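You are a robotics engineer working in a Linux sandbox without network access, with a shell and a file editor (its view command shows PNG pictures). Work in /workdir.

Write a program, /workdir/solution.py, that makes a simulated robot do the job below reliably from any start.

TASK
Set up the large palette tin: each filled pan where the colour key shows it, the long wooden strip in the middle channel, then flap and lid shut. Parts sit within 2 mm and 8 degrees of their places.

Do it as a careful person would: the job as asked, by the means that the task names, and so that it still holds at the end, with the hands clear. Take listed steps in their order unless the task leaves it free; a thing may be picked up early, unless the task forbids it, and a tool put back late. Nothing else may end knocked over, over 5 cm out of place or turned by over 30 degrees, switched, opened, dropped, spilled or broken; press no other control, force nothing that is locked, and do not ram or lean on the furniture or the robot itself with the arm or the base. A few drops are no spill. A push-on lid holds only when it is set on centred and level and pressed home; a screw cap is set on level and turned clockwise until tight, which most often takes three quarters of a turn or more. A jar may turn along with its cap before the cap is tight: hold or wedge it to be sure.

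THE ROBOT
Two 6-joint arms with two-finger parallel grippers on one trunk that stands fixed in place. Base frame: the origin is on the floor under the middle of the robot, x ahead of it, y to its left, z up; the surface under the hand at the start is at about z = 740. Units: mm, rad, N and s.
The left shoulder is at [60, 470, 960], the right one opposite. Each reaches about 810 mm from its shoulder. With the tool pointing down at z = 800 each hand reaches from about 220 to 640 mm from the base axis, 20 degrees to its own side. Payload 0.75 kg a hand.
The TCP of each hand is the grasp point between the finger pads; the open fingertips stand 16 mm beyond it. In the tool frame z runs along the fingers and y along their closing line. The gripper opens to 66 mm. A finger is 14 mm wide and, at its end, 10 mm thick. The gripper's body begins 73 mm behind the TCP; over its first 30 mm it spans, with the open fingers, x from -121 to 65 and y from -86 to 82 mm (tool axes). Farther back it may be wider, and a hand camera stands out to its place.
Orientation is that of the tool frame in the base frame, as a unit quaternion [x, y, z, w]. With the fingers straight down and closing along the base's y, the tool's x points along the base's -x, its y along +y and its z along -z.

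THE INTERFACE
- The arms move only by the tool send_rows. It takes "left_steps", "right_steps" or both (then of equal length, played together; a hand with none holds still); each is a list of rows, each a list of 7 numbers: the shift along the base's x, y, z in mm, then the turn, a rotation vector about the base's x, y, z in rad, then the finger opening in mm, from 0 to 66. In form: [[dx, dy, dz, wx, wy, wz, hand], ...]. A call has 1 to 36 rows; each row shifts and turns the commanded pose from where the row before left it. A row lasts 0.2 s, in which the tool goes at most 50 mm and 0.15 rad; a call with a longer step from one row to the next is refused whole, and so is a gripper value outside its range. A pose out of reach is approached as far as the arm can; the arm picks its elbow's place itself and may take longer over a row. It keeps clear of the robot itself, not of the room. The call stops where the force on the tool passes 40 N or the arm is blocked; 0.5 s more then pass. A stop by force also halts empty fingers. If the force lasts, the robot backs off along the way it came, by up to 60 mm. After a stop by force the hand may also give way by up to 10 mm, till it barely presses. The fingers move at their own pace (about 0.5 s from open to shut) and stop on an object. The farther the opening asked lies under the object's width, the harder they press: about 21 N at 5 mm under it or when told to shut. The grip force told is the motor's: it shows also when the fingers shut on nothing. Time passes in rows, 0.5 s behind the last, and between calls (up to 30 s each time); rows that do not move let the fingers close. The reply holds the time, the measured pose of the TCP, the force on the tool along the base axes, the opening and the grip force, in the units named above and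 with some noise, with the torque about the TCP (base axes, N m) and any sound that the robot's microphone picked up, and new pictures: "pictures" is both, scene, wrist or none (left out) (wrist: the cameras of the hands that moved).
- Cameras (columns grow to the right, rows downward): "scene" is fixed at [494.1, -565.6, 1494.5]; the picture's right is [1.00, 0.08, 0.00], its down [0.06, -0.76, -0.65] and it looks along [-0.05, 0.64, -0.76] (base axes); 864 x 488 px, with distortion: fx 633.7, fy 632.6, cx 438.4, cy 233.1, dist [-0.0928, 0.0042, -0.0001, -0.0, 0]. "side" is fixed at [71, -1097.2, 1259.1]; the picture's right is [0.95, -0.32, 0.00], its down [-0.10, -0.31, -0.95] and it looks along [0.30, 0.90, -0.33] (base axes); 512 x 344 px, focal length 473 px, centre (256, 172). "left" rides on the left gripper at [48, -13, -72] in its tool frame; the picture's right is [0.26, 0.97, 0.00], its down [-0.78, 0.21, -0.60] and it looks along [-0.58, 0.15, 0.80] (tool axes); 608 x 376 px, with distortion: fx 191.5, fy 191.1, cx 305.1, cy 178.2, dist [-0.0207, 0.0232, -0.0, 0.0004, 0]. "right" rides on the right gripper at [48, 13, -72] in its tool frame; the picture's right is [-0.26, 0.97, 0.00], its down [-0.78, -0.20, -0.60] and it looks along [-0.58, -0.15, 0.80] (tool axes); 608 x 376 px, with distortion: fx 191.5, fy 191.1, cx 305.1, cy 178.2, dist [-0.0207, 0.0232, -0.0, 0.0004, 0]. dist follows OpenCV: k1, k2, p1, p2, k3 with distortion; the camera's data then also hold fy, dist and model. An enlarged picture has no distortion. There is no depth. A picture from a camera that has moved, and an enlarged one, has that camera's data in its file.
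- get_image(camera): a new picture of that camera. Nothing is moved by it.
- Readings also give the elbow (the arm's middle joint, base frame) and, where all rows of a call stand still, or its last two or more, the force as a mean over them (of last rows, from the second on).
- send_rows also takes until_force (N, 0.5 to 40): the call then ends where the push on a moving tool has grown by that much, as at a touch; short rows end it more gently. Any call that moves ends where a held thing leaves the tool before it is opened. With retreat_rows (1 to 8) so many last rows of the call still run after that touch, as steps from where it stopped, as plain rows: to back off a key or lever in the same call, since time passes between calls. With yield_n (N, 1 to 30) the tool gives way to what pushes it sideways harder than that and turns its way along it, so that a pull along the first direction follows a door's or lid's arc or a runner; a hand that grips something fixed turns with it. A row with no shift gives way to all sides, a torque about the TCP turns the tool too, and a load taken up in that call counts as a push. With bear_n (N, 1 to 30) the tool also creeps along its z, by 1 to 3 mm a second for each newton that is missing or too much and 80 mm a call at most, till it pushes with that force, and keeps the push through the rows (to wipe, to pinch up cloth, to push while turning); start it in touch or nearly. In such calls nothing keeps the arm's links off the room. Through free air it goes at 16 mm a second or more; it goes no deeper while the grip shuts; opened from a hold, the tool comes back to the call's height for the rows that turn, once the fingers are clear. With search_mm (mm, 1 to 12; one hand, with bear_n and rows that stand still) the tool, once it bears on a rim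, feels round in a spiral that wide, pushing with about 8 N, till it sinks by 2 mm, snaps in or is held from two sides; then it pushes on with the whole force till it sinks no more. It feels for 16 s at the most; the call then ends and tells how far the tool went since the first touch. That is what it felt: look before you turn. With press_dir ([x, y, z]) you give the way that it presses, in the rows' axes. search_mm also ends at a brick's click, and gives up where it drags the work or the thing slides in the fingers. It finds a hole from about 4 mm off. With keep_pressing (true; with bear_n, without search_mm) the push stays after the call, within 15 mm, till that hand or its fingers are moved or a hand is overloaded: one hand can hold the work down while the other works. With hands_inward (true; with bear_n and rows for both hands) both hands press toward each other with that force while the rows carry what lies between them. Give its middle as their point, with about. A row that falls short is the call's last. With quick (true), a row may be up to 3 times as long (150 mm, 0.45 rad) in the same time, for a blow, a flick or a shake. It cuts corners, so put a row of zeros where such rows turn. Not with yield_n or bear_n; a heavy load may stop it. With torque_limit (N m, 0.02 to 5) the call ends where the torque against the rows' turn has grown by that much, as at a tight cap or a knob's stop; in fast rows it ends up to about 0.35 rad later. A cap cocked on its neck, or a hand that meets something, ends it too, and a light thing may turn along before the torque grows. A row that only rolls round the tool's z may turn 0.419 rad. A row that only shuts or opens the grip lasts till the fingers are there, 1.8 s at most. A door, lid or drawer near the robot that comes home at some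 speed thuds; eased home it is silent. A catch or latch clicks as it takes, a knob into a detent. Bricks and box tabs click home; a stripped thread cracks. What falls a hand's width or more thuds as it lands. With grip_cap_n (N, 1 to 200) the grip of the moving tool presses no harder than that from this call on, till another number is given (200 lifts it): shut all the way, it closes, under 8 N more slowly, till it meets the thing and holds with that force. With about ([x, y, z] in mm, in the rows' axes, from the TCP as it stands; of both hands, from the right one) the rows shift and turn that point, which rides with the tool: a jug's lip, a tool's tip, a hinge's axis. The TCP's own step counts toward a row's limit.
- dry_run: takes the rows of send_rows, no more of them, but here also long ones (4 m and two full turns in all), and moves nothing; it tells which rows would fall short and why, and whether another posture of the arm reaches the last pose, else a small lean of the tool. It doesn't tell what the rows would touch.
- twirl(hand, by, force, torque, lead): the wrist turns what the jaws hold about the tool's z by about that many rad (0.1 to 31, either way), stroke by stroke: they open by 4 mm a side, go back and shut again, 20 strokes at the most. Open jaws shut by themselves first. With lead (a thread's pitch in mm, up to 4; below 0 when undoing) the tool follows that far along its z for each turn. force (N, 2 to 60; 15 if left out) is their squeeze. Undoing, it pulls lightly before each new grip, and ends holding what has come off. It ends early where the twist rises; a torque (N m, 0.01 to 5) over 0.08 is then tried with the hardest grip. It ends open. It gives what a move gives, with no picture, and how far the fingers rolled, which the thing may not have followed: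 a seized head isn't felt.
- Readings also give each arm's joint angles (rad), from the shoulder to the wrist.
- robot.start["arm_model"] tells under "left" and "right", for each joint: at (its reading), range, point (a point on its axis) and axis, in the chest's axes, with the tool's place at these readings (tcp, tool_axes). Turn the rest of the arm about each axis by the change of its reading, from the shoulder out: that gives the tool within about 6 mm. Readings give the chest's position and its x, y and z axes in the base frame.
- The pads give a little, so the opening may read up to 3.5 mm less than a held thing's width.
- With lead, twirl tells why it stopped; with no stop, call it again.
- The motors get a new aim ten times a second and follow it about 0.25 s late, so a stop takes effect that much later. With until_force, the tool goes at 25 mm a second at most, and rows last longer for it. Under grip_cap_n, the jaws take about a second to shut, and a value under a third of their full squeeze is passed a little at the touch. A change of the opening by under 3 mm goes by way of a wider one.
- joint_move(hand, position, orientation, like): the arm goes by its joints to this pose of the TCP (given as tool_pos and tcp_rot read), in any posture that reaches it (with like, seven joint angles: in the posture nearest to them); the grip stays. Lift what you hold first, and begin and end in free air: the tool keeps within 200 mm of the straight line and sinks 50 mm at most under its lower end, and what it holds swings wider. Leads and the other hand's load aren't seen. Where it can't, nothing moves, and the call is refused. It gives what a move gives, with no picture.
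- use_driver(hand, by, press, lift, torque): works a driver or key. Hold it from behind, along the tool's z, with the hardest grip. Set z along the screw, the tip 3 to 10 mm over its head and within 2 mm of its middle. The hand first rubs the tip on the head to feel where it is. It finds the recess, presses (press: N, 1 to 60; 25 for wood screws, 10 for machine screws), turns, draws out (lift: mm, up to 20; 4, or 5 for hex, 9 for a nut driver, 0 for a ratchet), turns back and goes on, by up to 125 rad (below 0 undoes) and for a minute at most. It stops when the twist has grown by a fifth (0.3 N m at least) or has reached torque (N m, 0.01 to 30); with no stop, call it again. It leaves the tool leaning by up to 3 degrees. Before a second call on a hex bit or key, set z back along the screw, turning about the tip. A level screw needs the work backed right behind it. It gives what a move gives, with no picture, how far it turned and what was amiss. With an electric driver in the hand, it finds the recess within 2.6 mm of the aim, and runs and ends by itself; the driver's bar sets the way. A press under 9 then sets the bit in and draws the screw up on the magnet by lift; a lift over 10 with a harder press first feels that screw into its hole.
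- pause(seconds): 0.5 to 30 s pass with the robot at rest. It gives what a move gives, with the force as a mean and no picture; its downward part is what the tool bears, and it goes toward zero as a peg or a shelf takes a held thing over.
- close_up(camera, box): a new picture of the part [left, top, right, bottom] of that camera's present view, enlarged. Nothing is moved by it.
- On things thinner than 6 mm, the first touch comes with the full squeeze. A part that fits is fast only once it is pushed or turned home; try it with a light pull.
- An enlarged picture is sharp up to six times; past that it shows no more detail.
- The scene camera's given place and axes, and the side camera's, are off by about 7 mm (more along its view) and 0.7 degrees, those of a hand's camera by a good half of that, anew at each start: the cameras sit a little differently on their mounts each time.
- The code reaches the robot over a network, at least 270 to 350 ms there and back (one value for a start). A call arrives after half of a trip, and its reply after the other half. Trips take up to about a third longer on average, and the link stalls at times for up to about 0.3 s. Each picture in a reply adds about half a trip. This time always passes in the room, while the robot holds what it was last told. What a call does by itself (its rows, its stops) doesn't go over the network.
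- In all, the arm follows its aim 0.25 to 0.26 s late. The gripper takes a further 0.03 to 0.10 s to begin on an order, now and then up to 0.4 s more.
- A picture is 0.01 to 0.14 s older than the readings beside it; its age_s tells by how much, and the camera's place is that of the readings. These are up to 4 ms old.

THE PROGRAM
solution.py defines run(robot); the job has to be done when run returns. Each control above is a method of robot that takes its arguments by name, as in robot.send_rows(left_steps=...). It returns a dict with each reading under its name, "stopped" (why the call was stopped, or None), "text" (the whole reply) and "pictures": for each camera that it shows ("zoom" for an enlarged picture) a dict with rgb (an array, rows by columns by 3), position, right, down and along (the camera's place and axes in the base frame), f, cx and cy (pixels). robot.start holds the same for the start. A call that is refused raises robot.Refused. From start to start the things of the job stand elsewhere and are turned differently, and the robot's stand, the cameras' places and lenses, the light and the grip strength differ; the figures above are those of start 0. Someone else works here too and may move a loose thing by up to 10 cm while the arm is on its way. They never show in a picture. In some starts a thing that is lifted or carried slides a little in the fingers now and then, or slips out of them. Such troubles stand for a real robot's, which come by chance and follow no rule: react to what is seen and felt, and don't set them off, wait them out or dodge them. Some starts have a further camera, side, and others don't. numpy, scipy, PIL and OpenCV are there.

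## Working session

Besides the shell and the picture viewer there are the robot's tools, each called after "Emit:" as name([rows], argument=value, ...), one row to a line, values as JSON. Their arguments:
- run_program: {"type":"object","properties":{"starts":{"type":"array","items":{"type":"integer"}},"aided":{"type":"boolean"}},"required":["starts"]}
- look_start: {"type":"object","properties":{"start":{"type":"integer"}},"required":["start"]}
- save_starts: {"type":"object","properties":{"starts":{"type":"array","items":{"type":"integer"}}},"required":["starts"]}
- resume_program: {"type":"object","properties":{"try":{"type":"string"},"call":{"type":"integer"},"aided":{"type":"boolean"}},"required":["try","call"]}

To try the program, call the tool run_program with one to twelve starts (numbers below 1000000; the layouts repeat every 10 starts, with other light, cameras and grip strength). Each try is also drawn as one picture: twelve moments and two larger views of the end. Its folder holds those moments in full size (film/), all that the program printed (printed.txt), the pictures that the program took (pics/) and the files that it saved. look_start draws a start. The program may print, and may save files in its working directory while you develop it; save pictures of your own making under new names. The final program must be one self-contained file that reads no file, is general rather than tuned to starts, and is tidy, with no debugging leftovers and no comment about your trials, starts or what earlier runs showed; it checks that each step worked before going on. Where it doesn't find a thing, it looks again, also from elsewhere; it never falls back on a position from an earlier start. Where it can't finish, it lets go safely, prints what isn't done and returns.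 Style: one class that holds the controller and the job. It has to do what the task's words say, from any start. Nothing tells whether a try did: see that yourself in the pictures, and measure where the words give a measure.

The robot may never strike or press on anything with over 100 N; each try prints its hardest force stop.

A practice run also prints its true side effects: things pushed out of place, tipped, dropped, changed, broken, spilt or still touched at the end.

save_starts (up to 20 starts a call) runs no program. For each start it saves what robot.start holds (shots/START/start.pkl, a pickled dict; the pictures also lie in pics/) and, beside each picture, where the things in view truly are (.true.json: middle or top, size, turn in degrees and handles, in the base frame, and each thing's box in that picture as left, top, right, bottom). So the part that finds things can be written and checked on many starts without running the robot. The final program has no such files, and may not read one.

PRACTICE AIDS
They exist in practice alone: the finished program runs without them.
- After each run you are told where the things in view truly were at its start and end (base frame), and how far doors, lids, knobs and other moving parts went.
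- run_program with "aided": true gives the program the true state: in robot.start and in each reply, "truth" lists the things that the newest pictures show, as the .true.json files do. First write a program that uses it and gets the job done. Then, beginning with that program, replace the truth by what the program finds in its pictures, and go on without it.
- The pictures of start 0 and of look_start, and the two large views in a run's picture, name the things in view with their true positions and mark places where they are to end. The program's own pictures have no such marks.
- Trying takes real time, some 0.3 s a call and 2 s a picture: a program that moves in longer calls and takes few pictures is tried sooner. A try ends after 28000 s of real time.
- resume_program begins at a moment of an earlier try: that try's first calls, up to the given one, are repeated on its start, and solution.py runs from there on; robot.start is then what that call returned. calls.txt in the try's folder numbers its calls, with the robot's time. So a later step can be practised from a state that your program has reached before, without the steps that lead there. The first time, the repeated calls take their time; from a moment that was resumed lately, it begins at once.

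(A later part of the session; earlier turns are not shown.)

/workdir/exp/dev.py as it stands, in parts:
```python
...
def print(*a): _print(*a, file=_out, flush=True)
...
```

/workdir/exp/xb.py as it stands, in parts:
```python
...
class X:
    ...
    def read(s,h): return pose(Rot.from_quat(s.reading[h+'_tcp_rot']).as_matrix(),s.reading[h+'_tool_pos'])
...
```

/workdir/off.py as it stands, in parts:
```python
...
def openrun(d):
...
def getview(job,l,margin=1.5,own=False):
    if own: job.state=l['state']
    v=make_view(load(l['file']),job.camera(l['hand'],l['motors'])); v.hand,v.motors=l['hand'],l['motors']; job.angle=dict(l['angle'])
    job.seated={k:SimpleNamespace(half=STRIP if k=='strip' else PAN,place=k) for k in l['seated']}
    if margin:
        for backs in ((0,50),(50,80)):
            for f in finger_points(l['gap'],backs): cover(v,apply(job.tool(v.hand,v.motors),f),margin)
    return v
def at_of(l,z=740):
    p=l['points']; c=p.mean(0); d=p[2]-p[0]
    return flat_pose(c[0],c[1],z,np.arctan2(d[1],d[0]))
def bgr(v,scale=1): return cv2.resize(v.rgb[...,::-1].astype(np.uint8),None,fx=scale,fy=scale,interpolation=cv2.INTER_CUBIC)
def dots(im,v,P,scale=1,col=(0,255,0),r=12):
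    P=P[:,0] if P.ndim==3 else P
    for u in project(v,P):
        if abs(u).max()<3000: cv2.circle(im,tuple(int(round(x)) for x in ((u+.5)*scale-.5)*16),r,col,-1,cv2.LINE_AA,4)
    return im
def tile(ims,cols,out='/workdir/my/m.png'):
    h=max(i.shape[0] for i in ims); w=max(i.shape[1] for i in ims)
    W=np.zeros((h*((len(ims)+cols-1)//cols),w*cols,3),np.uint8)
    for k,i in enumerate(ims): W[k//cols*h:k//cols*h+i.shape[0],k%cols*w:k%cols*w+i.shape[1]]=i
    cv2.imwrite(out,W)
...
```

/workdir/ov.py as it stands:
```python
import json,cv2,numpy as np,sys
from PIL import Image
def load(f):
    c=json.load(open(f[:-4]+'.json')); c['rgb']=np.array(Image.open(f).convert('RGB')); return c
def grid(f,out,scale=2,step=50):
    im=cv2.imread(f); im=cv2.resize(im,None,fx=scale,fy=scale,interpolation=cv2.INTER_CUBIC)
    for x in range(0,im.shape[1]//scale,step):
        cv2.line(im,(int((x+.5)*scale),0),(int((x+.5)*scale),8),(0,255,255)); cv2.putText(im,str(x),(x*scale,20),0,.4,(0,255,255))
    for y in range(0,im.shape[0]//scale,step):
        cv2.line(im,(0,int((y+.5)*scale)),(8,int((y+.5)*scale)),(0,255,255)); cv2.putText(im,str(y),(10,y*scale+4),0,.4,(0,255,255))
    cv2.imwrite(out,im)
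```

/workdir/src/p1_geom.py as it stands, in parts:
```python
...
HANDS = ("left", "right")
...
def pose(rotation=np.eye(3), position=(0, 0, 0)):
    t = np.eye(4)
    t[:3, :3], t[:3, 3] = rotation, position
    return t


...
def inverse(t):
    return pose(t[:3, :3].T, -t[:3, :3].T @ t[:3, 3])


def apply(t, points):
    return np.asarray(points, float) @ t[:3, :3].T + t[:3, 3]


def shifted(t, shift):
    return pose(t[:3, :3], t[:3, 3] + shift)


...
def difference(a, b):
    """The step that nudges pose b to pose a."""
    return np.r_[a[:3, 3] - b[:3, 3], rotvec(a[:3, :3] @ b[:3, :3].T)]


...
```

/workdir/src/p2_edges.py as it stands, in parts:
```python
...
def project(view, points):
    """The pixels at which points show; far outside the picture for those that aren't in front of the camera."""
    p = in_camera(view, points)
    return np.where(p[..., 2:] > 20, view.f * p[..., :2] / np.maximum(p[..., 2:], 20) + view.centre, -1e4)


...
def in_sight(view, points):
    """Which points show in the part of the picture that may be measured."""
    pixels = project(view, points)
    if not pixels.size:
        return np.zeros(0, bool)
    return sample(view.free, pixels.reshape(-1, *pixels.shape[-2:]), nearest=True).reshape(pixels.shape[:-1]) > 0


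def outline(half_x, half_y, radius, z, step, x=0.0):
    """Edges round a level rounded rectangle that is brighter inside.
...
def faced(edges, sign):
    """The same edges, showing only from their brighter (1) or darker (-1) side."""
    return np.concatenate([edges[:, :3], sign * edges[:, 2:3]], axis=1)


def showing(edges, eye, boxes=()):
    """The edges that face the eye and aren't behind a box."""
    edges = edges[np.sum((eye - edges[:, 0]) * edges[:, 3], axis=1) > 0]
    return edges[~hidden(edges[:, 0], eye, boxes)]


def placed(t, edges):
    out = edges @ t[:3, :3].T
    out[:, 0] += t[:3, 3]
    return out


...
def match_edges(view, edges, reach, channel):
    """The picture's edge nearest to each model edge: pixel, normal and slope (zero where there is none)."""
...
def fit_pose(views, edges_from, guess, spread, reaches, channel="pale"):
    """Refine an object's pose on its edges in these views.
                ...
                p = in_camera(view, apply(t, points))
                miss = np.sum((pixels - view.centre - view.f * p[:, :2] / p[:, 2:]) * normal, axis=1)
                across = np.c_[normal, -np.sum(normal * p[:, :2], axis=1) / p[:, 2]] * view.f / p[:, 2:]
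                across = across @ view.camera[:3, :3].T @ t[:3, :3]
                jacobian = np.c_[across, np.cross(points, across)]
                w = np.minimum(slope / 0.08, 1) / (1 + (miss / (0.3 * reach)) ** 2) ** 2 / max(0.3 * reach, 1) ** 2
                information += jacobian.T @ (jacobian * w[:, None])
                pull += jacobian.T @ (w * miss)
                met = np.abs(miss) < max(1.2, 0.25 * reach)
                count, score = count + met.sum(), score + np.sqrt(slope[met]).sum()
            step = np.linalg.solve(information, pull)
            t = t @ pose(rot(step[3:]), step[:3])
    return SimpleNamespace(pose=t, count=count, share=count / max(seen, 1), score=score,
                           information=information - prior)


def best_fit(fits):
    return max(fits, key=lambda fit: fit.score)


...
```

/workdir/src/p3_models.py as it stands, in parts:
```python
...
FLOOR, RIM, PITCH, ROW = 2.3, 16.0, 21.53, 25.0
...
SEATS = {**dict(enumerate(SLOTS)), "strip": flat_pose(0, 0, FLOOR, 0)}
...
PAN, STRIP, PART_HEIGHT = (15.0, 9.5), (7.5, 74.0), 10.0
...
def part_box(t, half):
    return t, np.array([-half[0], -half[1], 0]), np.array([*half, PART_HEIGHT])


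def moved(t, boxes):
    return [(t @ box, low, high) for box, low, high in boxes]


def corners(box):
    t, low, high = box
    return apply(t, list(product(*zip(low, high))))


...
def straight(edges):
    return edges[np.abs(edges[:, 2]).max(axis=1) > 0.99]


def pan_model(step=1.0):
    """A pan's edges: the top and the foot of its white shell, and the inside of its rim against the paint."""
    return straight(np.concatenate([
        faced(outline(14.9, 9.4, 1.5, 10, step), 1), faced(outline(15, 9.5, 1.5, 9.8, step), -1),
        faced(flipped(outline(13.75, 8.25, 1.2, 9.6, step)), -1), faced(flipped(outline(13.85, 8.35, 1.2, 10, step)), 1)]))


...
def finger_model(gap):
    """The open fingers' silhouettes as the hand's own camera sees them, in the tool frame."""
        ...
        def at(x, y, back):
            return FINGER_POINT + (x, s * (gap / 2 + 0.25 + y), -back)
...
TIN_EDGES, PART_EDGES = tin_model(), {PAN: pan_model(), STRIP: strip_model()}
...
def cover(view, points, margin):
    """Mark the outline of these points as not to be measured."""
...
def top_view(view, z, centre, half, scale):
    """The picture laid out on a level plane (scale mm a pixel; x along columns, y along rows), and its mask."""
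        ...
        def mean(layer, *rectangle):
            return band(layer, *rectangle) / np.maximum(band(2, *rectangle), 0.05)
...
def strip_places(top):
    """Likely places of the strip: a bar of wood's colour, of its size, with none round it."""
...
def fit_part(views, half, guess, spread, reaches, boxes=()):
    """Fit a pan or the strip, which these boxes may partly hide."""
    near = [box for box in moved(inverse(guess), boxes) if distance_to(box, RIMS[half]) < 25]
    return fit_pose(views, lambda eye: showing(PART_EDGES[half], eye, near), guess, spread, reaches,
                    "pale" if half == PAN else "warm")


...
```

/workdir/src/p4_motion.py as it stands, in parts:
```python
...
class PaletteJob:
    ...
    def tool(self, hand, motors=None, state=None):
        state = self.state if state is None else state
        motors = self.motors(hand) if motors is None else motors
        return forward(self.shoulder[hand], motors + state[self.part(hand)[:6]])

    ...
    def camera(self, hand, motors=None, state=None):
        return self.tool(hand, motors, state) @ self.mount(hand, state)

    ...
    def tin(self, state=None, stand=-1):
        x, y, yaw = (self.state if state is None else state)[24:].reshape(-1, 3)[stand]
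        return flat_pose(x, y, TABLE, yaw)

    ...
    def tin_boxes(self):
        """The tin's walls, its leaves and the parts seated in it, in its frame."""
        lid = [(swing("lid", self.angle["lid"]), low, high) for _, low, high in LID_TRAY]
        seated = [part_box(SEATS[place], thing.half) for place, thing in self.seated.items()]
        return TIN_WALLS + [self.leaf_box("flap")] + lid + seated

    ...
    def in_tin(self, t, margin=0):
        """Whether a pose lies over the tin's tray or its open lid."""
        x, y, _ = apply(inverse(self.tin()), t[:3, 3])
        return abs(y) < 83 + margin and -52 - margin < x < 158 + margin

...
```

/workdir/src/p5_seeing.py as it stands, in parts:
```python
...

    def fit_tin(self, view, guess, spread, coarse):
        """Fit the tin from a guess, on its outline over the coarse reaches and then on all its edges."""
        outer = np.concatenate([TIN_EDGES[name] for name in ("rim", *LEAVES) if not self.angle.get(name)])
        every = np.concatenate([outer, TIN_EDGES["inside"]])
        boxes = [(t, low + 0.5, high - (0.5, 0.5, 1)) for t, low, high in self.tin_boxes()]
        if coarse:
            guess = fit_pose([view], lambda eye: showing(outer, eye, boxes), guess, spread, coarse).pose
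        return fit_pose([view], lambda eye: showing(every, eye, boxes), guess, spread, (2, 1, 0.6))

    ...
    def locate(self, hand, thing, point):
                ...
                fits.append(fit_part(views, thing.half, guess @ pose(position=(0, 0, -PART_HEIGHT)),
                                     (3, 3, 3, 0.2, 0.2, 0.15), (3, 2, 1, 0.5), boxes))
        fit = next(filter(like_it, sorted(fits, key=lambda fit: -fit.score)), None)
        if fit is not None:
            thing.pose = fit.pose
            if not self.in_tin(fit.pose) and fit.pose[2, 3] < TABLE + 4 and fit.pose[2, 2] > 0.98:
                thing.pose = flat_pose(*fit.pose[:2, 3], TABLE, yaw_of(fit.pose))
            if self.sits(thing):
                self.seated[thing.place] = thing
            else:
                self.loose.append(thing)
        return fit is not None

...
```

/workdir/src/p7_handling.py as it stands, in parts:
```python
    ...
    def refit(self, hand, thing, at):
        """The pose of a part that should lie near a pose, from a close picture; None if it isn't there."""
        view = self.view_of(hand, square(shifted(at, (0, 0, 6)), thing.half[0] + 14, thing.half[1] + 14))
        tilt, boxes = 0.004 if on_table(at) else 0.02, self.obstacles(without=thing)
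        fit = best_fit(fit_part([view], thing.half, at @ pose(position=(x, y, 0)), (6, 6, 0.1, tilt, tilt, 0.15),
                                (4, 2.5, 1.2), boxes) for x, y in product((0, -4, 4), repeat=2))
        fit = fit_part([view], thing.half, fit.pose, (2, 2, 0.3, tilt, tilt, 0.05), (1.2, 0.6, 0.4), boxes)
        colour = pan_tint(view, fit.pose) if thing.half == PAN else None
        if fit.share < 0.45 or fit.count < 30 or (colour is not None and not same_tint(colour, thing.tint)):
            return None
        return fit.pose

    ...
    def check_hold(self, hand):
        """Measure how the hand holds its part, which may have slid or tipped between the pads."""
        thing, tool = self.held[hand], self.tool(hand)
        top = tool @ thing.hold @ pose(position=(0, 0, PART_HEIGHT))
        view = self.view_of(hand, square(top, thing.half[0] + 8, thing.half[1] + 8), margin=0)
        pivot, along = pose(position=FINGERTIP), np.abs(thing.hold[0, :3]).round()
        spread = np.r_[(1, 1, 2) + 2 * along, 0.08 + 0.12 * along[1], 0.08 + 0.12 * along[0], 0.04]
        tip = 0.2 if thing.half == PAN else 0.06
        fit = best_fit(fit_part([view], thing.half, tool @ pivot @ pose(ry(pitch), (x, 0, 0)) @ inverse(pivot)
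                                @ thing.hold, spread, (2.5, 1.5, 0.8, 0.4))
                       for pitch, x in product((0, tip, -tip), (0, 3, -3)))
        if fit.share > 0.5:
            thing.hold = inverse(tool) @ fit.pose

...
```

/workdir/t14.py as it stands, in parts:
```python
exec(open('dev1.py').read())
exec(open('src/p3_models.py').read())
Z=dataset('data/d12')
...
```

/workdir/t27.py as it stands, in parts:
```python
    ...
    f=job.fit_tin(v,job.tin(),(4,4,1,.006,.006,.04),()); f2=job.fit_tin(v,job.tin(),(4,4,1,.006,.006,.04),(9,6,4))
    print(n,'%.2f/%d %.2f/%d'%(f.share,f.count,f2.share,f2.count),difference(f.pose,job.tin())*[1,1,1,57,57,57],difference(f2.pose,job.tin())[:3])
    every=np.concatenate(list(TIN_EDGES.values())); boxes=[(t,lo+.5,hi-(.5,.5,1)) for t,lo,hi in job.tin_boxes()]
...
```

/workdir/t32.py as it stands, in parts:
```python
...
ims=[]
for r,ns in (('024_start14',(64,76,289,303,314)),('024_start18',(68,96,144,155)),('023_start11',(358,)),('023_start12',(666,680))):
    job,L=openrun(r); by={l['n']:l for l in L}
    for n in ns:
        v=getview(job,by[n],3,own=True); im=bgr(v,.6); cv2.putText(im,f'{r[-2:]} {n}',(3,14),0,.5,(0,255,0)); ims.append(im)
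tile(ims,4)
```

View /workdir/my/m.png

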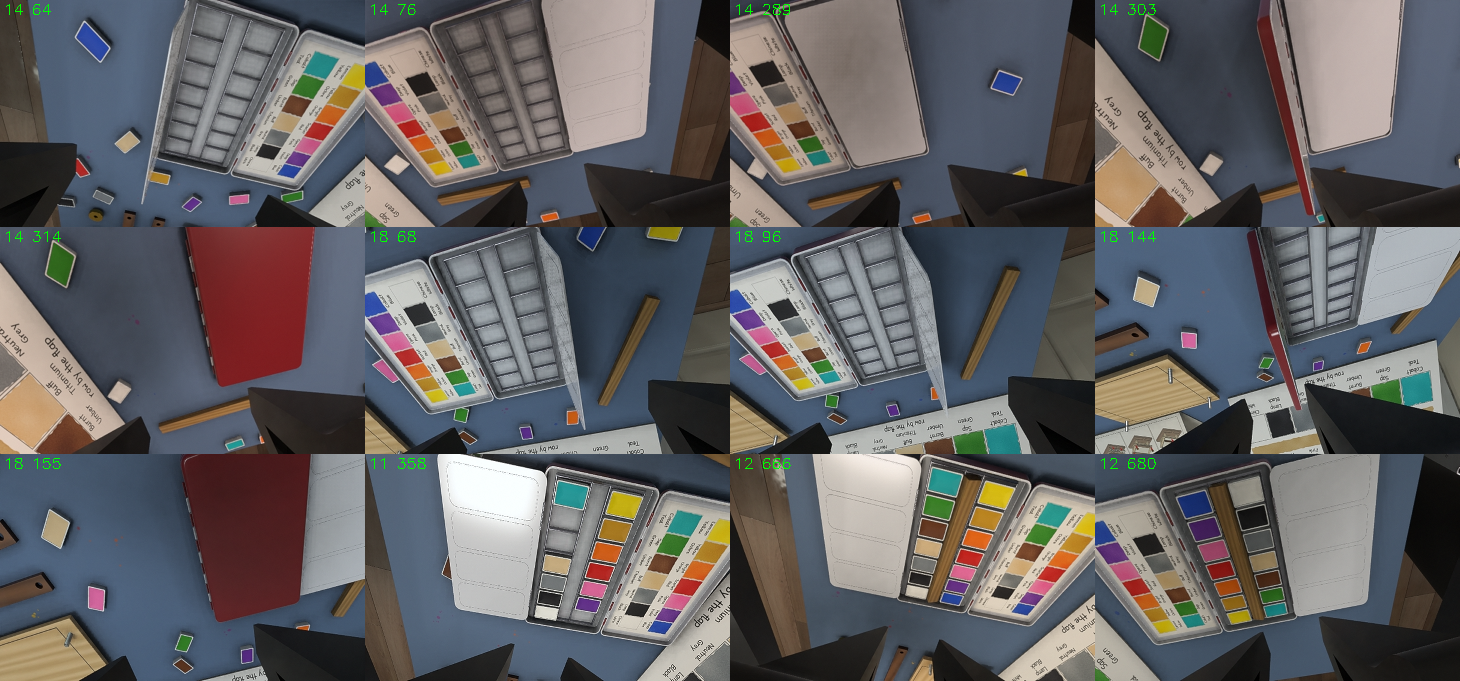

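```bash
cd /workdir; cat >> off.py <<'E'
def setseated(job,l):
    job.seated={k:SimpleNamespace(half=STRIP if k=='strip' else PAN,place=k) for k in l['seated']}
def heldcover(job,v,l):
    if l['held']:
        th=SimpleNamespace(**l['held']); cover(v,corners(part_box(job.tool(v.hand,v.motors)@th.hold,th.half)),1.5)
def overlay(v,t,edges,scale=1,ch='pale',reach=3,im=None):
    E=placed(t,edges); us,px,nr,sl=match_edges(v,E,reach,ch); miss=np.linalg.norm(px-project(v,E[:,0]),axis=1)
    ok=(sl>0)&(miss<1.5); im=bgr(v,scale) if im is None else im
    dots(im,v,E[us&ok],scale,(0,255,0),14); dots(im,v,E[us&~ok],scale,(0,0,255),14); return im
E
cat > t33.py <<'E'
exec(open('off.py').read())
ims=[]
for r,ns in (('023_start12',(128,355,361,367,369,546,569,575)),('023_start11',(297,))):
    job,L=openrun(r); by={l['n']:l for l in L}
    for n in ns:
        l=by[n]; v=getview(job,l,own=True); heldcover(job,v,l)
        sp=np.array((4,4,1,.006,.006,.04))
        f0=job.fit_tin(v,job.tin(),sp,())
        f=best_fit([f0]+[job.fit_tin(v,job.tin()@pose(position=(x,y,0)),sp,(6,4)) for x,y in product((0,-9,9),(0,-11,11,-PITCH,PITCH))])
        print(r,n,'%.2f/%d  %.2f/%d'%(f0.share,f0.count,f.share,f.count),difference(f.pose,job.tin())[:3])
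        every=np.concatenate(list(TIN_EDGES.values())); boxes=[(t,lo+.5,hi-(.5,.5,1)) for t,lo,hi in job.tin_boxes()]
        im=overlay(v,f.pose,showing(every,apply(inverse(f.pose),v.camera[:3,3]),boxes),.8); cv2.putText(im,f'{r[-2:]} {n}',(3,14),0,.5,(0,255,255)); ims.append(im)
tile(ims,3)
E
python3 t33.py
```

```text
023_start12 128 0.62/72  0.62/72 [-0.23  1.18  0.06]
023_start12 355 0.45/90  0.63/121 [-2.01 -0.75  0.46]
023_start12 361 0.60/98  0.60/99 [-1.82 -0.5   0.2 ]
023_start12 367 0.26/43  0.71/163 [-9.22  0.58  0.19]
023_start12 369 0.28/47  0.49/100 [-8.71  1.14 -0.07]
023_start12 546 0.98/53  0.98/53 [-0.56 -0.06  0.03]
023_start12 569 0.83/35  0.83/35 [-0.35  0.12 -0.11]
023_start12 575 0.46/51  0.73/95 [-0.68 -2.7   0.35]
023_start11 297 0.88/59  0.88/59 [-1.02  0.31  0.05]
```

View /workdir/my/m.png

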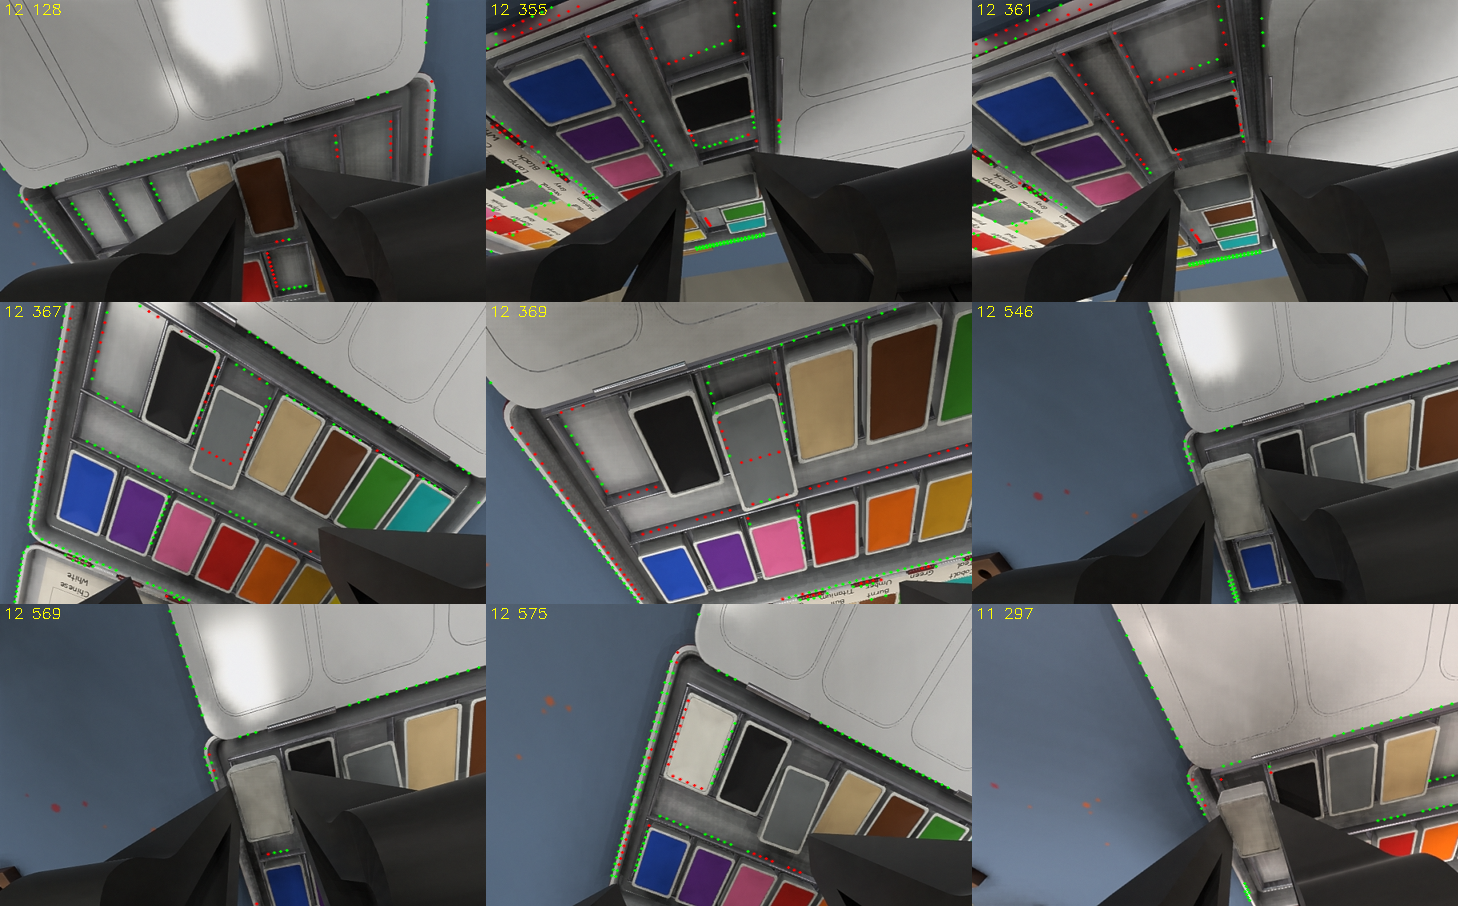

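```bash
cd /workdir; cat > t34.py <<'E'
exec(open('off.py').read())
for r in ('022_start0','023_start10','023_start11','023_start12','024_start14','024_start18'):
    job,L=openrun(r); final=job.state.copy()
    print(r,'mount L',final[6:9],final[9:12]*57.3,'R',final[18:21],final[21:24]*57.3)
    res={h:[] for h in HANDS}
    for l in L:
        v=getview(job,l,0,own=True); E=finger_model(l['gap']); tool=job.tool(v.hand,v.motors)
        if in_sight(v,apply(tool,E[:,0])).mean()<.7 or l['held']: continue
        f=best_fit(fit_pose([v],lambda e:E,tool@pose(position=(0,0,z)),(3,3,4,.003,.003,.003),(3,1.5,.7,.5),'lit') for z in (0,3,-3))
        if f.share>.7: res[v.hand].append(np.r_[l['n'],l['gap'],(inverse(tool)@f.pose)[:3,3],f.share])
    for h in HANDS:
        a=np.array(res[h])
        if len(a):
            for lo,hi in ((20,35),(35,55),(55,70)):
                b=a[(a[:,1]>lo)&(a[:,1]<=hi)]
                if len(b): print('   ',h,(lo,hi),len(b),np.median(b[:,2:5],axis=0),b[:,2:5].std(axis=0))
E
python3 t34.py
```

```text
022_start0 mount L [ 2.24 -2.56  7.1 ] [0.15 0.18 0.1 ] R [ 2.54 -3.81 -5.18] [ 0.24 -0.2   0.26]
    left (20, 35) 1 [ 0.22 -0.18 -0.18] [0. 0. 0.]
    left (35, 55) 1 [-0.29  0.05  0.98] [0. 0. 0.]
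    left (55, 70) 5 [ 0.04 -0.03 -0.73] [0.57 1.35 2.92]
    right (20, 35) 7 [ 0.05 -0.01  0.36] [0.42 0.18 1.1 ]
    right (55, 70) 4 [ 0.05  0.07 -0.58] [0.14 0.09 0.24]
023_start10 mount L [-0.85  0.97  5.84] [-0.01  0.36  0.14] R [ 1.11 -1.59 -2.87] [0.2  0.02 0.44]
    left (20, 35) 9 [-0.12 -0.02  0.23] [0.28 0.13 0.71]
    left (35, 55) 4 [-0.21 -0.09  0.89] [0.14 0.08 0.37]
    left (55, 70) 7 [-0.02  0.03 -0.81] [1.83 0.4  1.61]
    right (20, 35) 9 [-0.41 -0.02  0.85] [0.29 0.13 0.72]
    right (35, 55) 2 [-0.14 -0.08  0.68] [0.07 0.06 0.23]
    right (55, 70) 6 [-0.01  0.01 -0.45] [0.39 0.52 0.39]
023_start11 mount L [-0.17 -3.66 -1.55] [ 0.23  0.01 -0.13] R [ 2.26 -5.9  -3.35] [-0.27 -0.22  0.31]
    left (20, 35) 3 [-0.22  0.09  0.72] [0.18 0.05 0.53]
    left (35, 55) 1 [-0.44  0.08  1.15] [0. 0. 0.]
    left (55, 70) 4 [-0.07  0.01 -0.4 ] [1.69 0.56 0.63]
    right (20, 35) 7 [-0.25  0.1   0.31] [0.17 0.13 0.47]
    right (55, 70) 4 [-0.06  0.05 -0.18] [0.1  0.09 0.2 ]
023_start12 mount L [-1.27 -1.92 -2.25] [0.12 0.32 0.29] R [-2.69  5.59  0.39] [-0.18 -0.07  0.17]
    left (20, 35) 7 [-0.19  0.07  0.08] [0.37 0.14 0.81]
    left (55, 70) 6 [-0.1   0.11  0.06] [1.25 0.53 0.55]
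    right (20, 35) 29 [-0.11  0.06  0.53] [0.21 0.1  0.48]
    right (35, 55) 21 [ 0.08  0.04 -0.02] [0.17 0.11 0.51]
    right (55, 70) 5 [-0.01  0.03 -0.43] [0.06 0.06 0.08]
024_start14 mount L [-0.85  3.13 13.35] [ 0.2   0.12 -0.31] R [-0.23  3.36  0.98] [ 0.04 -0.13  0.58]
    left (20, 35) 4 [-0.2   0.05  0.61] [0.14 0.07 0.4 ]
    left (35, 55) 5 [ 0.2  -0.18 -0.73] [0.13 0.08 0.39]
    left (55, 70) 13 [ 0.12  0.   -0.56] [0.1  0.06 0.21]
    right (20, 35) 6 [-0.33 -0.3   0.98] [0.2  0.08 0.52]
    right (35, 55) 5 [ 0.05  0.05 -0.34] [0.12 0.1  0.31]
    right (55, 70) 15 [ 0.01 -0.05 -0.32] [0.12 0.1  0.23]
024_start18 mount L [-0.22 -0.3  -2.2 ] [ 0.13 -0.22  0.05] R [-0.54 -2.78 16.17] [ 0.13 -0.09 -0.26]
    left (20, 35) 2 [-0.16  0.01  0.21] [0.13 0.02 0.17]
    left (55, 70) 7 [ 0.05 -0.02 -0.45] [0.66 0.42 0.71]
    right (20, 35) 1 [-0.12  0.13  0.16] [0. 0. 0.]
    right (35, 55) 3 [-0.    0.14 -0.05] [0.05 0.02 0.08]
    right (55, 70) 10 [ 0.05  0.09 -0.25] [0.08 0.1  0.16]
```

```bash
cd /workdir; cat > t35.py <<'E'
exec(open('off.py').read())
ims=[]
for r in ('022_start0','023_start10'):
    job,L=openrun(r); n0=50 if r[2]=='2' else 52
    for l in [l for l in L if n0-16<l['n']<=n0]:
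        v=getview(job,l,own=True); c=l['points'].mean(0)
        top=top_view(v,750,c,175,.7); P=strip_places(top)
        out=[]
        for rating,t in P:
            fit=fit_part([v],STRIP,shifted(t,(0,0,-10)),(3,3,1.5,.006,.006,.12),(3,3,2),moved(job.tin(),job.tin_boxes()))
            out.append((round(float(rating),2),t[:2,3].round(),round(fit.share,2)))
        print(r,l['n'],c[:2].round(),out)
        if c[1]>0 and 380<c[0]<500:
            red,green,blue=np.moveaxis(top.rgb+10,2,0); wood=(red>1.35*blue)&(green>.6*red)&(green<.9*red)&top.valid
            im=(top.rgb[...,::-1]*(.4+.6*top.valid[...,None])).astype(np.uint8); im2=im.copy(); im2[wood]=(255,0,255)
            ims+= [cv2.resize(np.hstack([im,im2]),None,fx=.7,fy=.7)]
tile(ims,2)
E
python3 t35.py
```

```text
022_start0 35 [ 275. -174.] []
022_start0 37 [ 385. -174.] []
022_start0 39 [ 495. -174.] []
022_start0 41 [ 605. -174.] []
022_start0 44 [275.  76.] []
022_start0 46 [385.  76.] [(0.01, array([426.,  69.]), np.float64(0.6))]
022_start0 48 [495.  76.] []
022_start0 50 [605.  76.] []
023_start10 37 [ 275. -174.] []
023_start10 39 [ 385. -174.] []
023_start10 41 [ 495. -174.] []
023_start10 43 [ 605. -174.] []
023_start10 46 [275.  76.] []
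023_start10 48 [385.  76.] [(0.01, array([425.,  69.]), np.float64(0.6))]
023_start10 50 [495.  76.] []
023_start10 52 [605.  76.] []
```

View /workdir/my/m.png

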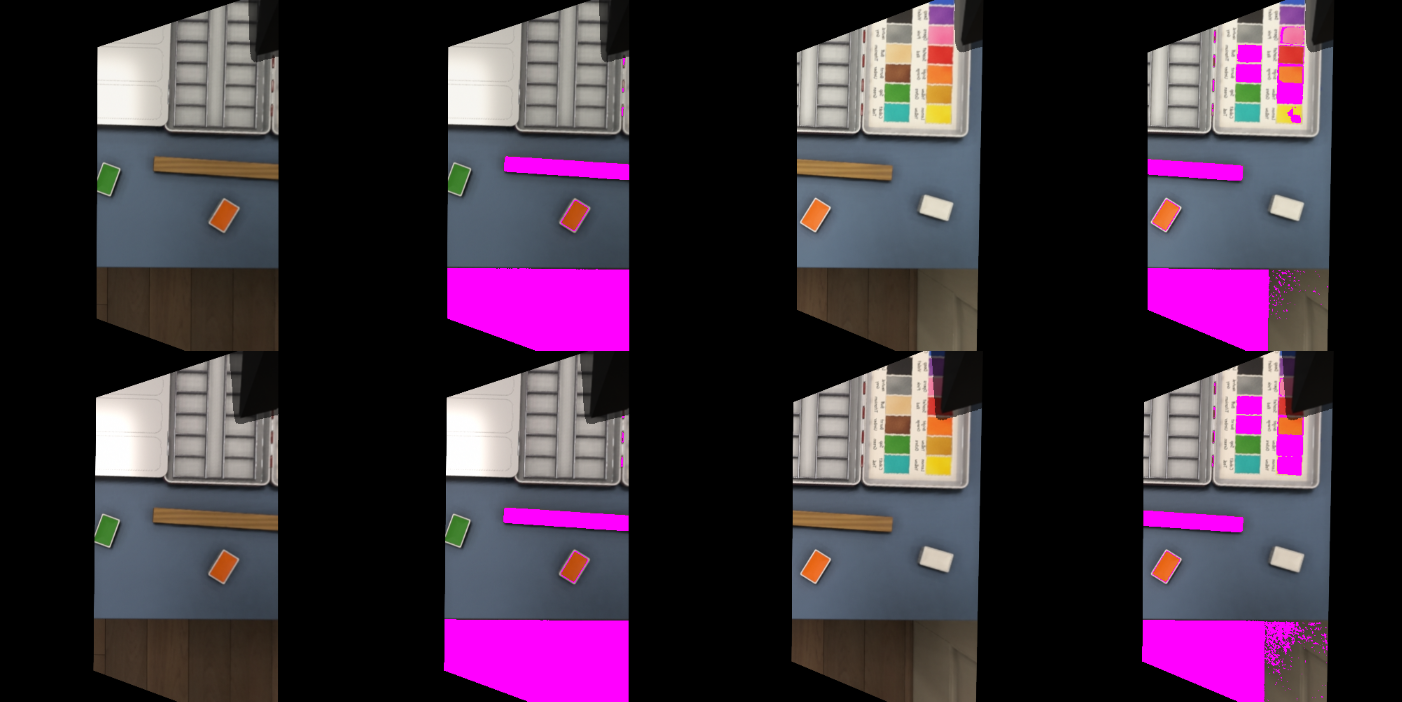

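```bash
cd /workdir; cat > t36.py <<'E'
exec(open('off.py').read())
ims=[]
FOOT=straight(faced(outline(14.0,8.5,1.5,0.2,1.0),-1))
E2=np.concatenate([PART_EDGES[PAN],FOOT])
for r,ns in (('023_start12',(534,549,557)),('023_start11',(280,294,308)),('023_start10',(363,374,388))):
    job,L=openrun(r); by={l['n']:l for l in L}
    for n in ns:
        l=by[n]; v=getview(job,l,0 if l['held'] else 1.5,own=True)
        g=job.tool(v.hand,v.motors)@l['held']['hold'] if l['held'] else at_of(l)
        out=[]
        for E in (PART_EDGES[PAN],E2):
            f=best_fit(fit_pose([v],lambda e:showing(E,e),g@pose(position=(x,y,0)),(3,3,1 if l['held'] else .2,.02,.02,.1),(3,2,1.2,.6,.4)) for x,y in product((0,-3,3),repeat=2))
            out.append('%.2f/%d %s'%(f.share,f.count,(inverse(g)@f.pose)[:3,3]))
        print(r,n,out)
        im=overlay(v,f.pose,showing(E2,apply(inverse(f.pose),v.camera[:3,3])),1.2)
        c=(project(v,apply(f.pose,(0,0,6))[None])[0]*1.2).astype(int); im=np.pad(im,((300,300),(300,300),(0,0)))[c[1]+300-150:c[1]+300+150,c[0]+300-170:c[0]+300+170].copy()
        cv2.putText(im,f'{r[-2:]} {n}',(3,14),0,.5,(0,255,255)); ims.append(im)
tile(ims,3)
E
python3 t36.py
```

```text
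023_start12 534 ['0.41/68 [1.67 0.6  0.02]', '0.39/69 [1.6  0.69 0.11]']
023_start12 549 ['0.48/79 [-0.92 -0.14  0.14]', '0.54/96 [-0.95 -0.16  0.13]']
023_start12 557 ['0.55/91 [-0.13  0.1  -0.02]', '0.62/125 [-0.33  0.22  0.22]']
023_start11 280 ['0.58/83 [-0.27 -0.18  0.09]', '0.58/99 [ 0.18 -0.16  0.09]']
023_start11 294 ['0.53/87 [-1.56  0.04 -0.49]', '0.62/126 [-0.45  0.38  0.24]']
023_start11 308 ['0.57/93 [ 0.1   0.21 -0.34]', '0.61/124 [-0.35  0.49  0.13]']
023_start10 363 ['0.55/90 [ 0.62  0.62 -0.33]', '0.53/100 [ 0.43 -0.15  0.46]']
023_start10 374 ['0.52/86 [ 2.07 -2.85  0.1 ]', '0.43/88 [ 2.03 -2.96  0.19]']
023_start10 388 ['0.51/84 [0.46 0.78 0.25]', '0.64/129 [-0.42  0.9   2.62]']
```

View /workdir/my/m.png

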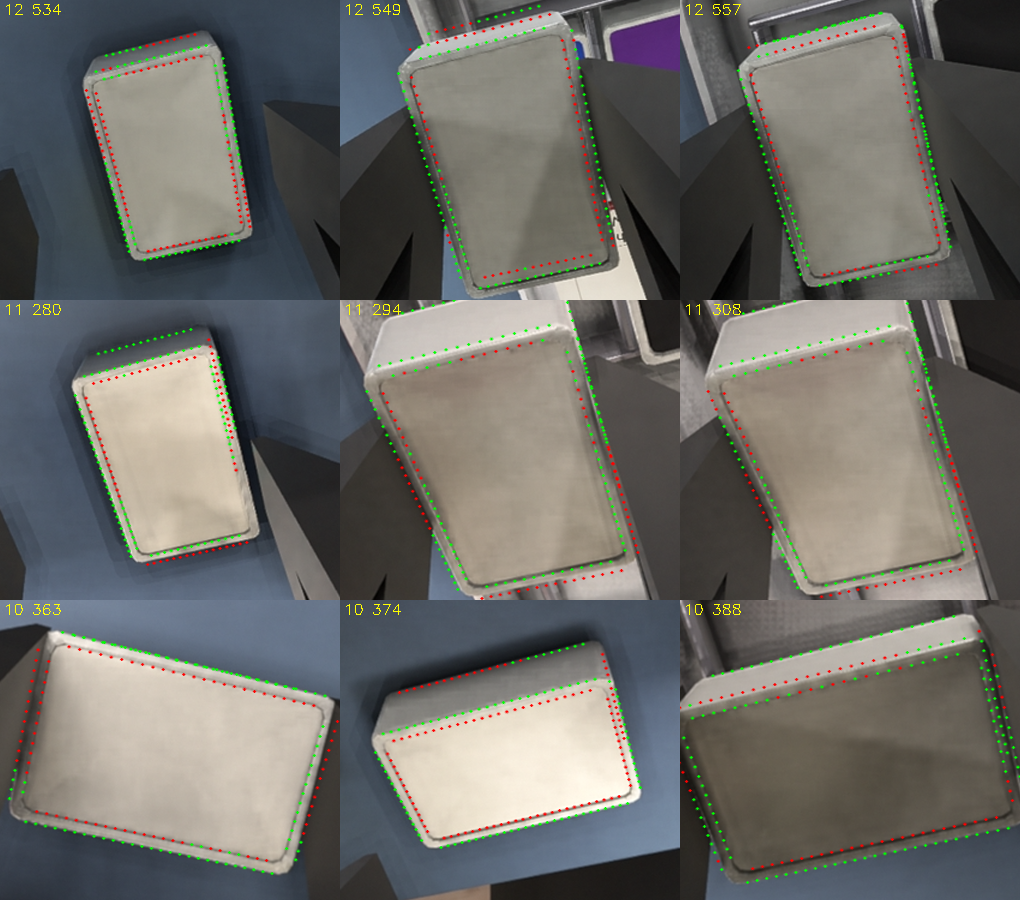

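```bash
cd /workdir; cp -r src src_v3; python3 - <<'E'
def sub(p,old,new,cnt=1):
    s=open(p).read(); assert old in s,(p,old[:60]); open(p,'w').write(s.replace(old,new))
def between(p,a,b,new):
    s=open(p).read(); i=s.index(a); j=s.index(b,i); open(p,'w').write(s[:i]+new+s[j:])
sub('src/p2_edges.py',"met = np.abs(miss) < max(1.2, 0.25 * reach)","met = np.abs(miss) < np.maximum(max(1.2, 0.25 * reach), 0.35 * view.f / p[:, 2])")
sub('src/p3_models.py','''"""A pan's edges: the top and the foot of its white shell, and the inside of its rim against the paint."""''','''"""A pan's edges: the outside of its white rim, and the inside against the paint."""''')
sub('src/p5_seeing.py','''        every = np.concatenate([outer, TIN_EDGES["inside"]])
''','''        every = np.concatenate([outer, self.tray_edges()])
''')
sub('src/p5_seeing.py','''    def fit_tin(self''','''    def tray_edges(self):
        """The edges inside the tin, with those of the pans seated there."""
        pans = [placed(thing.seat, PART_EDGES[PAN][::3]) for thing in self.seated.values() if thing.half == PAN]
        return np.concatenate([TIN_EDGES["inside"], *pans])

    def fit_tin(self''')
sub('src/p5_seeing.py','''                self.seated[thing.place] = thing
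''','''                thing.seat = inverse(self.tin()) @ thing.pose
                self.seated[thing.place] = thing
''')
sub('src/p7_handling.py',"(1.2, 0.6, 0.4), boxes)","(1.2, 0.6, 0.6), boxes)")
sub('src/p7_handling.py',"(2.5, 1.5, 0.8, 0.4))","(2.5, 1.5, 0.8, 0.6))")
s=open('off.py').read().replace("SimpleNamespace(half=STRIP if k=='strip' else PAN,place=k)","SimpleNamespace(half=STRIP if k=='strip' else PAN,place=k,seat=SEATS[k])"); open('off.py','w').write(s)
E
cat > t37.py <<'E'
# shares of refit / hold / tin fits over the logged runs
exec(open('off.py').read())
import time
for r in sys.argv[1:]:
    job,L=openrun(r); R=dict(refit=[],hold=[],tin=[],two=[])
    for l in L:
        p=l['points']; size=np.array([np.linalg.norm(p[2]-p[0]),np.linalg.norm(p[1]-p[0])])/2
        if l['held'] and abs(size[0]-l['held']['half'][0]-8)<.1:
            v=getview(job,l,0,own=True); th=SimpleNamespace(**l['held']); g=job.tool(v.hand,v.motors)@th.hold
            f=best_fit(fit_part([v],th.half,g@pose(position=(x,0,z)),(2,2,2,.1,.1,.04),(2.5,1.5,.8,.6)) for x in (0,2,-2) for z in (0,-1.5)); R['hold'].append((round(f.share,2),l['n'],th.place))
        elif abs(size[0]-29)<.1:
            v=getview(job,l,own=True); at=at_of(l)
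            f=best_fit(fit_part([v],PAN,at@pose(position=(x,y,0)),(6,6,.1,.004,.004,.15),(4,2.5,1.2)) for x,y in product((0,-4,4),repeat=2))
            f=fit_part([v],PAN,f.pose,(2,2,.3,.004,.004,.05),(1.2,.6,.6)); R['refit'].append((round(f.share,2),l['n']))
        elif abs(size[0]-65)<.1 or (abs(size[0]-50.7)<.1 and job.in_tin(pose(position=p.mean(0)))):
            v=getview(job,l,own=True); heldcover(job,v,l); sp=np.array((4,4,1,.006,.006,.04)); f=job.fit_tin(v,job.tin(),sp,())
            if f.share<.8: f=best_fit([f]+[job.fit_tin(v,job.tin()@pose(position=(x,y,0)),sp,(6,4)) for x,y in product((0,-9,9),(0,-11,11,-PITCH,PITCH))])
            R['tin' if l['held'] else 'two'].append((round(f.share,2),l['n'],int(f.count)))
    for k,a in R.items(): print(r,k,len(a),'median',np.median([x[0] for x in a]),'lowest',[tuple(map(lambda u:u if isinstance(u,(int,str)) else float(u),x)) for x in sorted(a,key=lambda x:x[0])[:7]], 'mincount',min(x[2] for x in a) if k in('tin','two') else '')
E
python3 t37.py 023_start12 > /tmp/a.txt & python3 t37.py 023_start10 023_start11 > /tmp/b.txt; wait; cat /tmp/a.txt /tmp/b.txt
```

```text
023_start12 refit 19 median 1.0 lowest [(0.15, 425), (0.33, 459), (0.57, 395), (0.59, 534), (0.77, 540), (0.79, 515), (1.0, 53)] mincount 
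023_start12 hold 37 median 0.93 lowest [(0.71, 549, 6), (0.73, 552, 6), (0.78, 557, 6), (0.81, 358, 4), (0.84, 614, 'strip'), (0.85, 570, 6), (0.88, 131, 2)] mincount 
023_start12 tin 39 median 0.82 lowest [(0.57, 355, 288), (0.57, 361, 279), (0.66, 107, 193), (0.69, 137, 102), (0.71, 128, 107), (0.72, 101, 248), (0.74, 125, 115)] mincount 70
023_start12 two 56 median 0.835 lowest [(0.63, 642, 384), (0.64, 164, 281), (0.66, 239, 244), (0.7, 166, 258), (0.7, 190, 271), (0.7, 237, 312), (0.7, 601, 539)] mincount 244
023_start10 refit 20 median 1.0 lowest [(0.03, 252), (0.85, 374), (0.85, 380), (0.96, 356), (1.0, 55), (1.0, 75), (1.0, 94)] mincount 
023_start10 hold 23 median 0.85 lowest [(0.54, 388, 6), (0.66, 392, 6), (0.76, 237, 7), (0.76, 363, 6), (0.77, 150, 4), (0.77, 217, 0), (0.78, 122, 2)] mincount 
023_start10 tin 22 median 0.81 lowest [(0.69, 191, 293), (0.71, 127, 223), (0.72, 199, 286), (0.73, 121, 245), (0.74, 168, 284), (0.75, 216, 300), (0.77, 144, 363)] mincount 105
023_start10 two 22 median 0.8 lowest [(0.7, 135, 310), (0.74, 176, 322), (0.76, 133, 330), (0.76, 207, 315), (0.77, 354, 391), (0.78, 157, 367), (0.78, 174, 394)] mincount 214
023_start11 refit 13 median 1.0 lowest [(0.85, 131), (0.87, 263), (0.87, 286), (0.91, 280), (0.92, 236), (1.0, 53), (1.0, 72)] mincount 
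023_start11 hold 25 median 0.9 lowest [(0.65, 138, 11), (0.73, 200, 0), (0.74, 294, 6), (0.76, 303, 6), (0.79, 141, 11), (0.8, 98, 3), (0.81, 300, 6)] mincount 
023_start11 tin 25 median 0.78 lowest [(0.63, 140, 226), (0.65, 137, 241), (0.66, 183, 249), (0.68, 161, 227), (0.71, 62, 210), (0.72, 59, 223), (0.73, 157, 276)] mincount 96
023_start11 two 22 median 0.795 lowest [(0.67, 148, 284), (0.67, 169, 258), (0.68, 167, 359), (0.68, 191, 232), (0.71, 146, 355), (0.72, 234, 429), (0.74, 129, 309)] mincount 232
```

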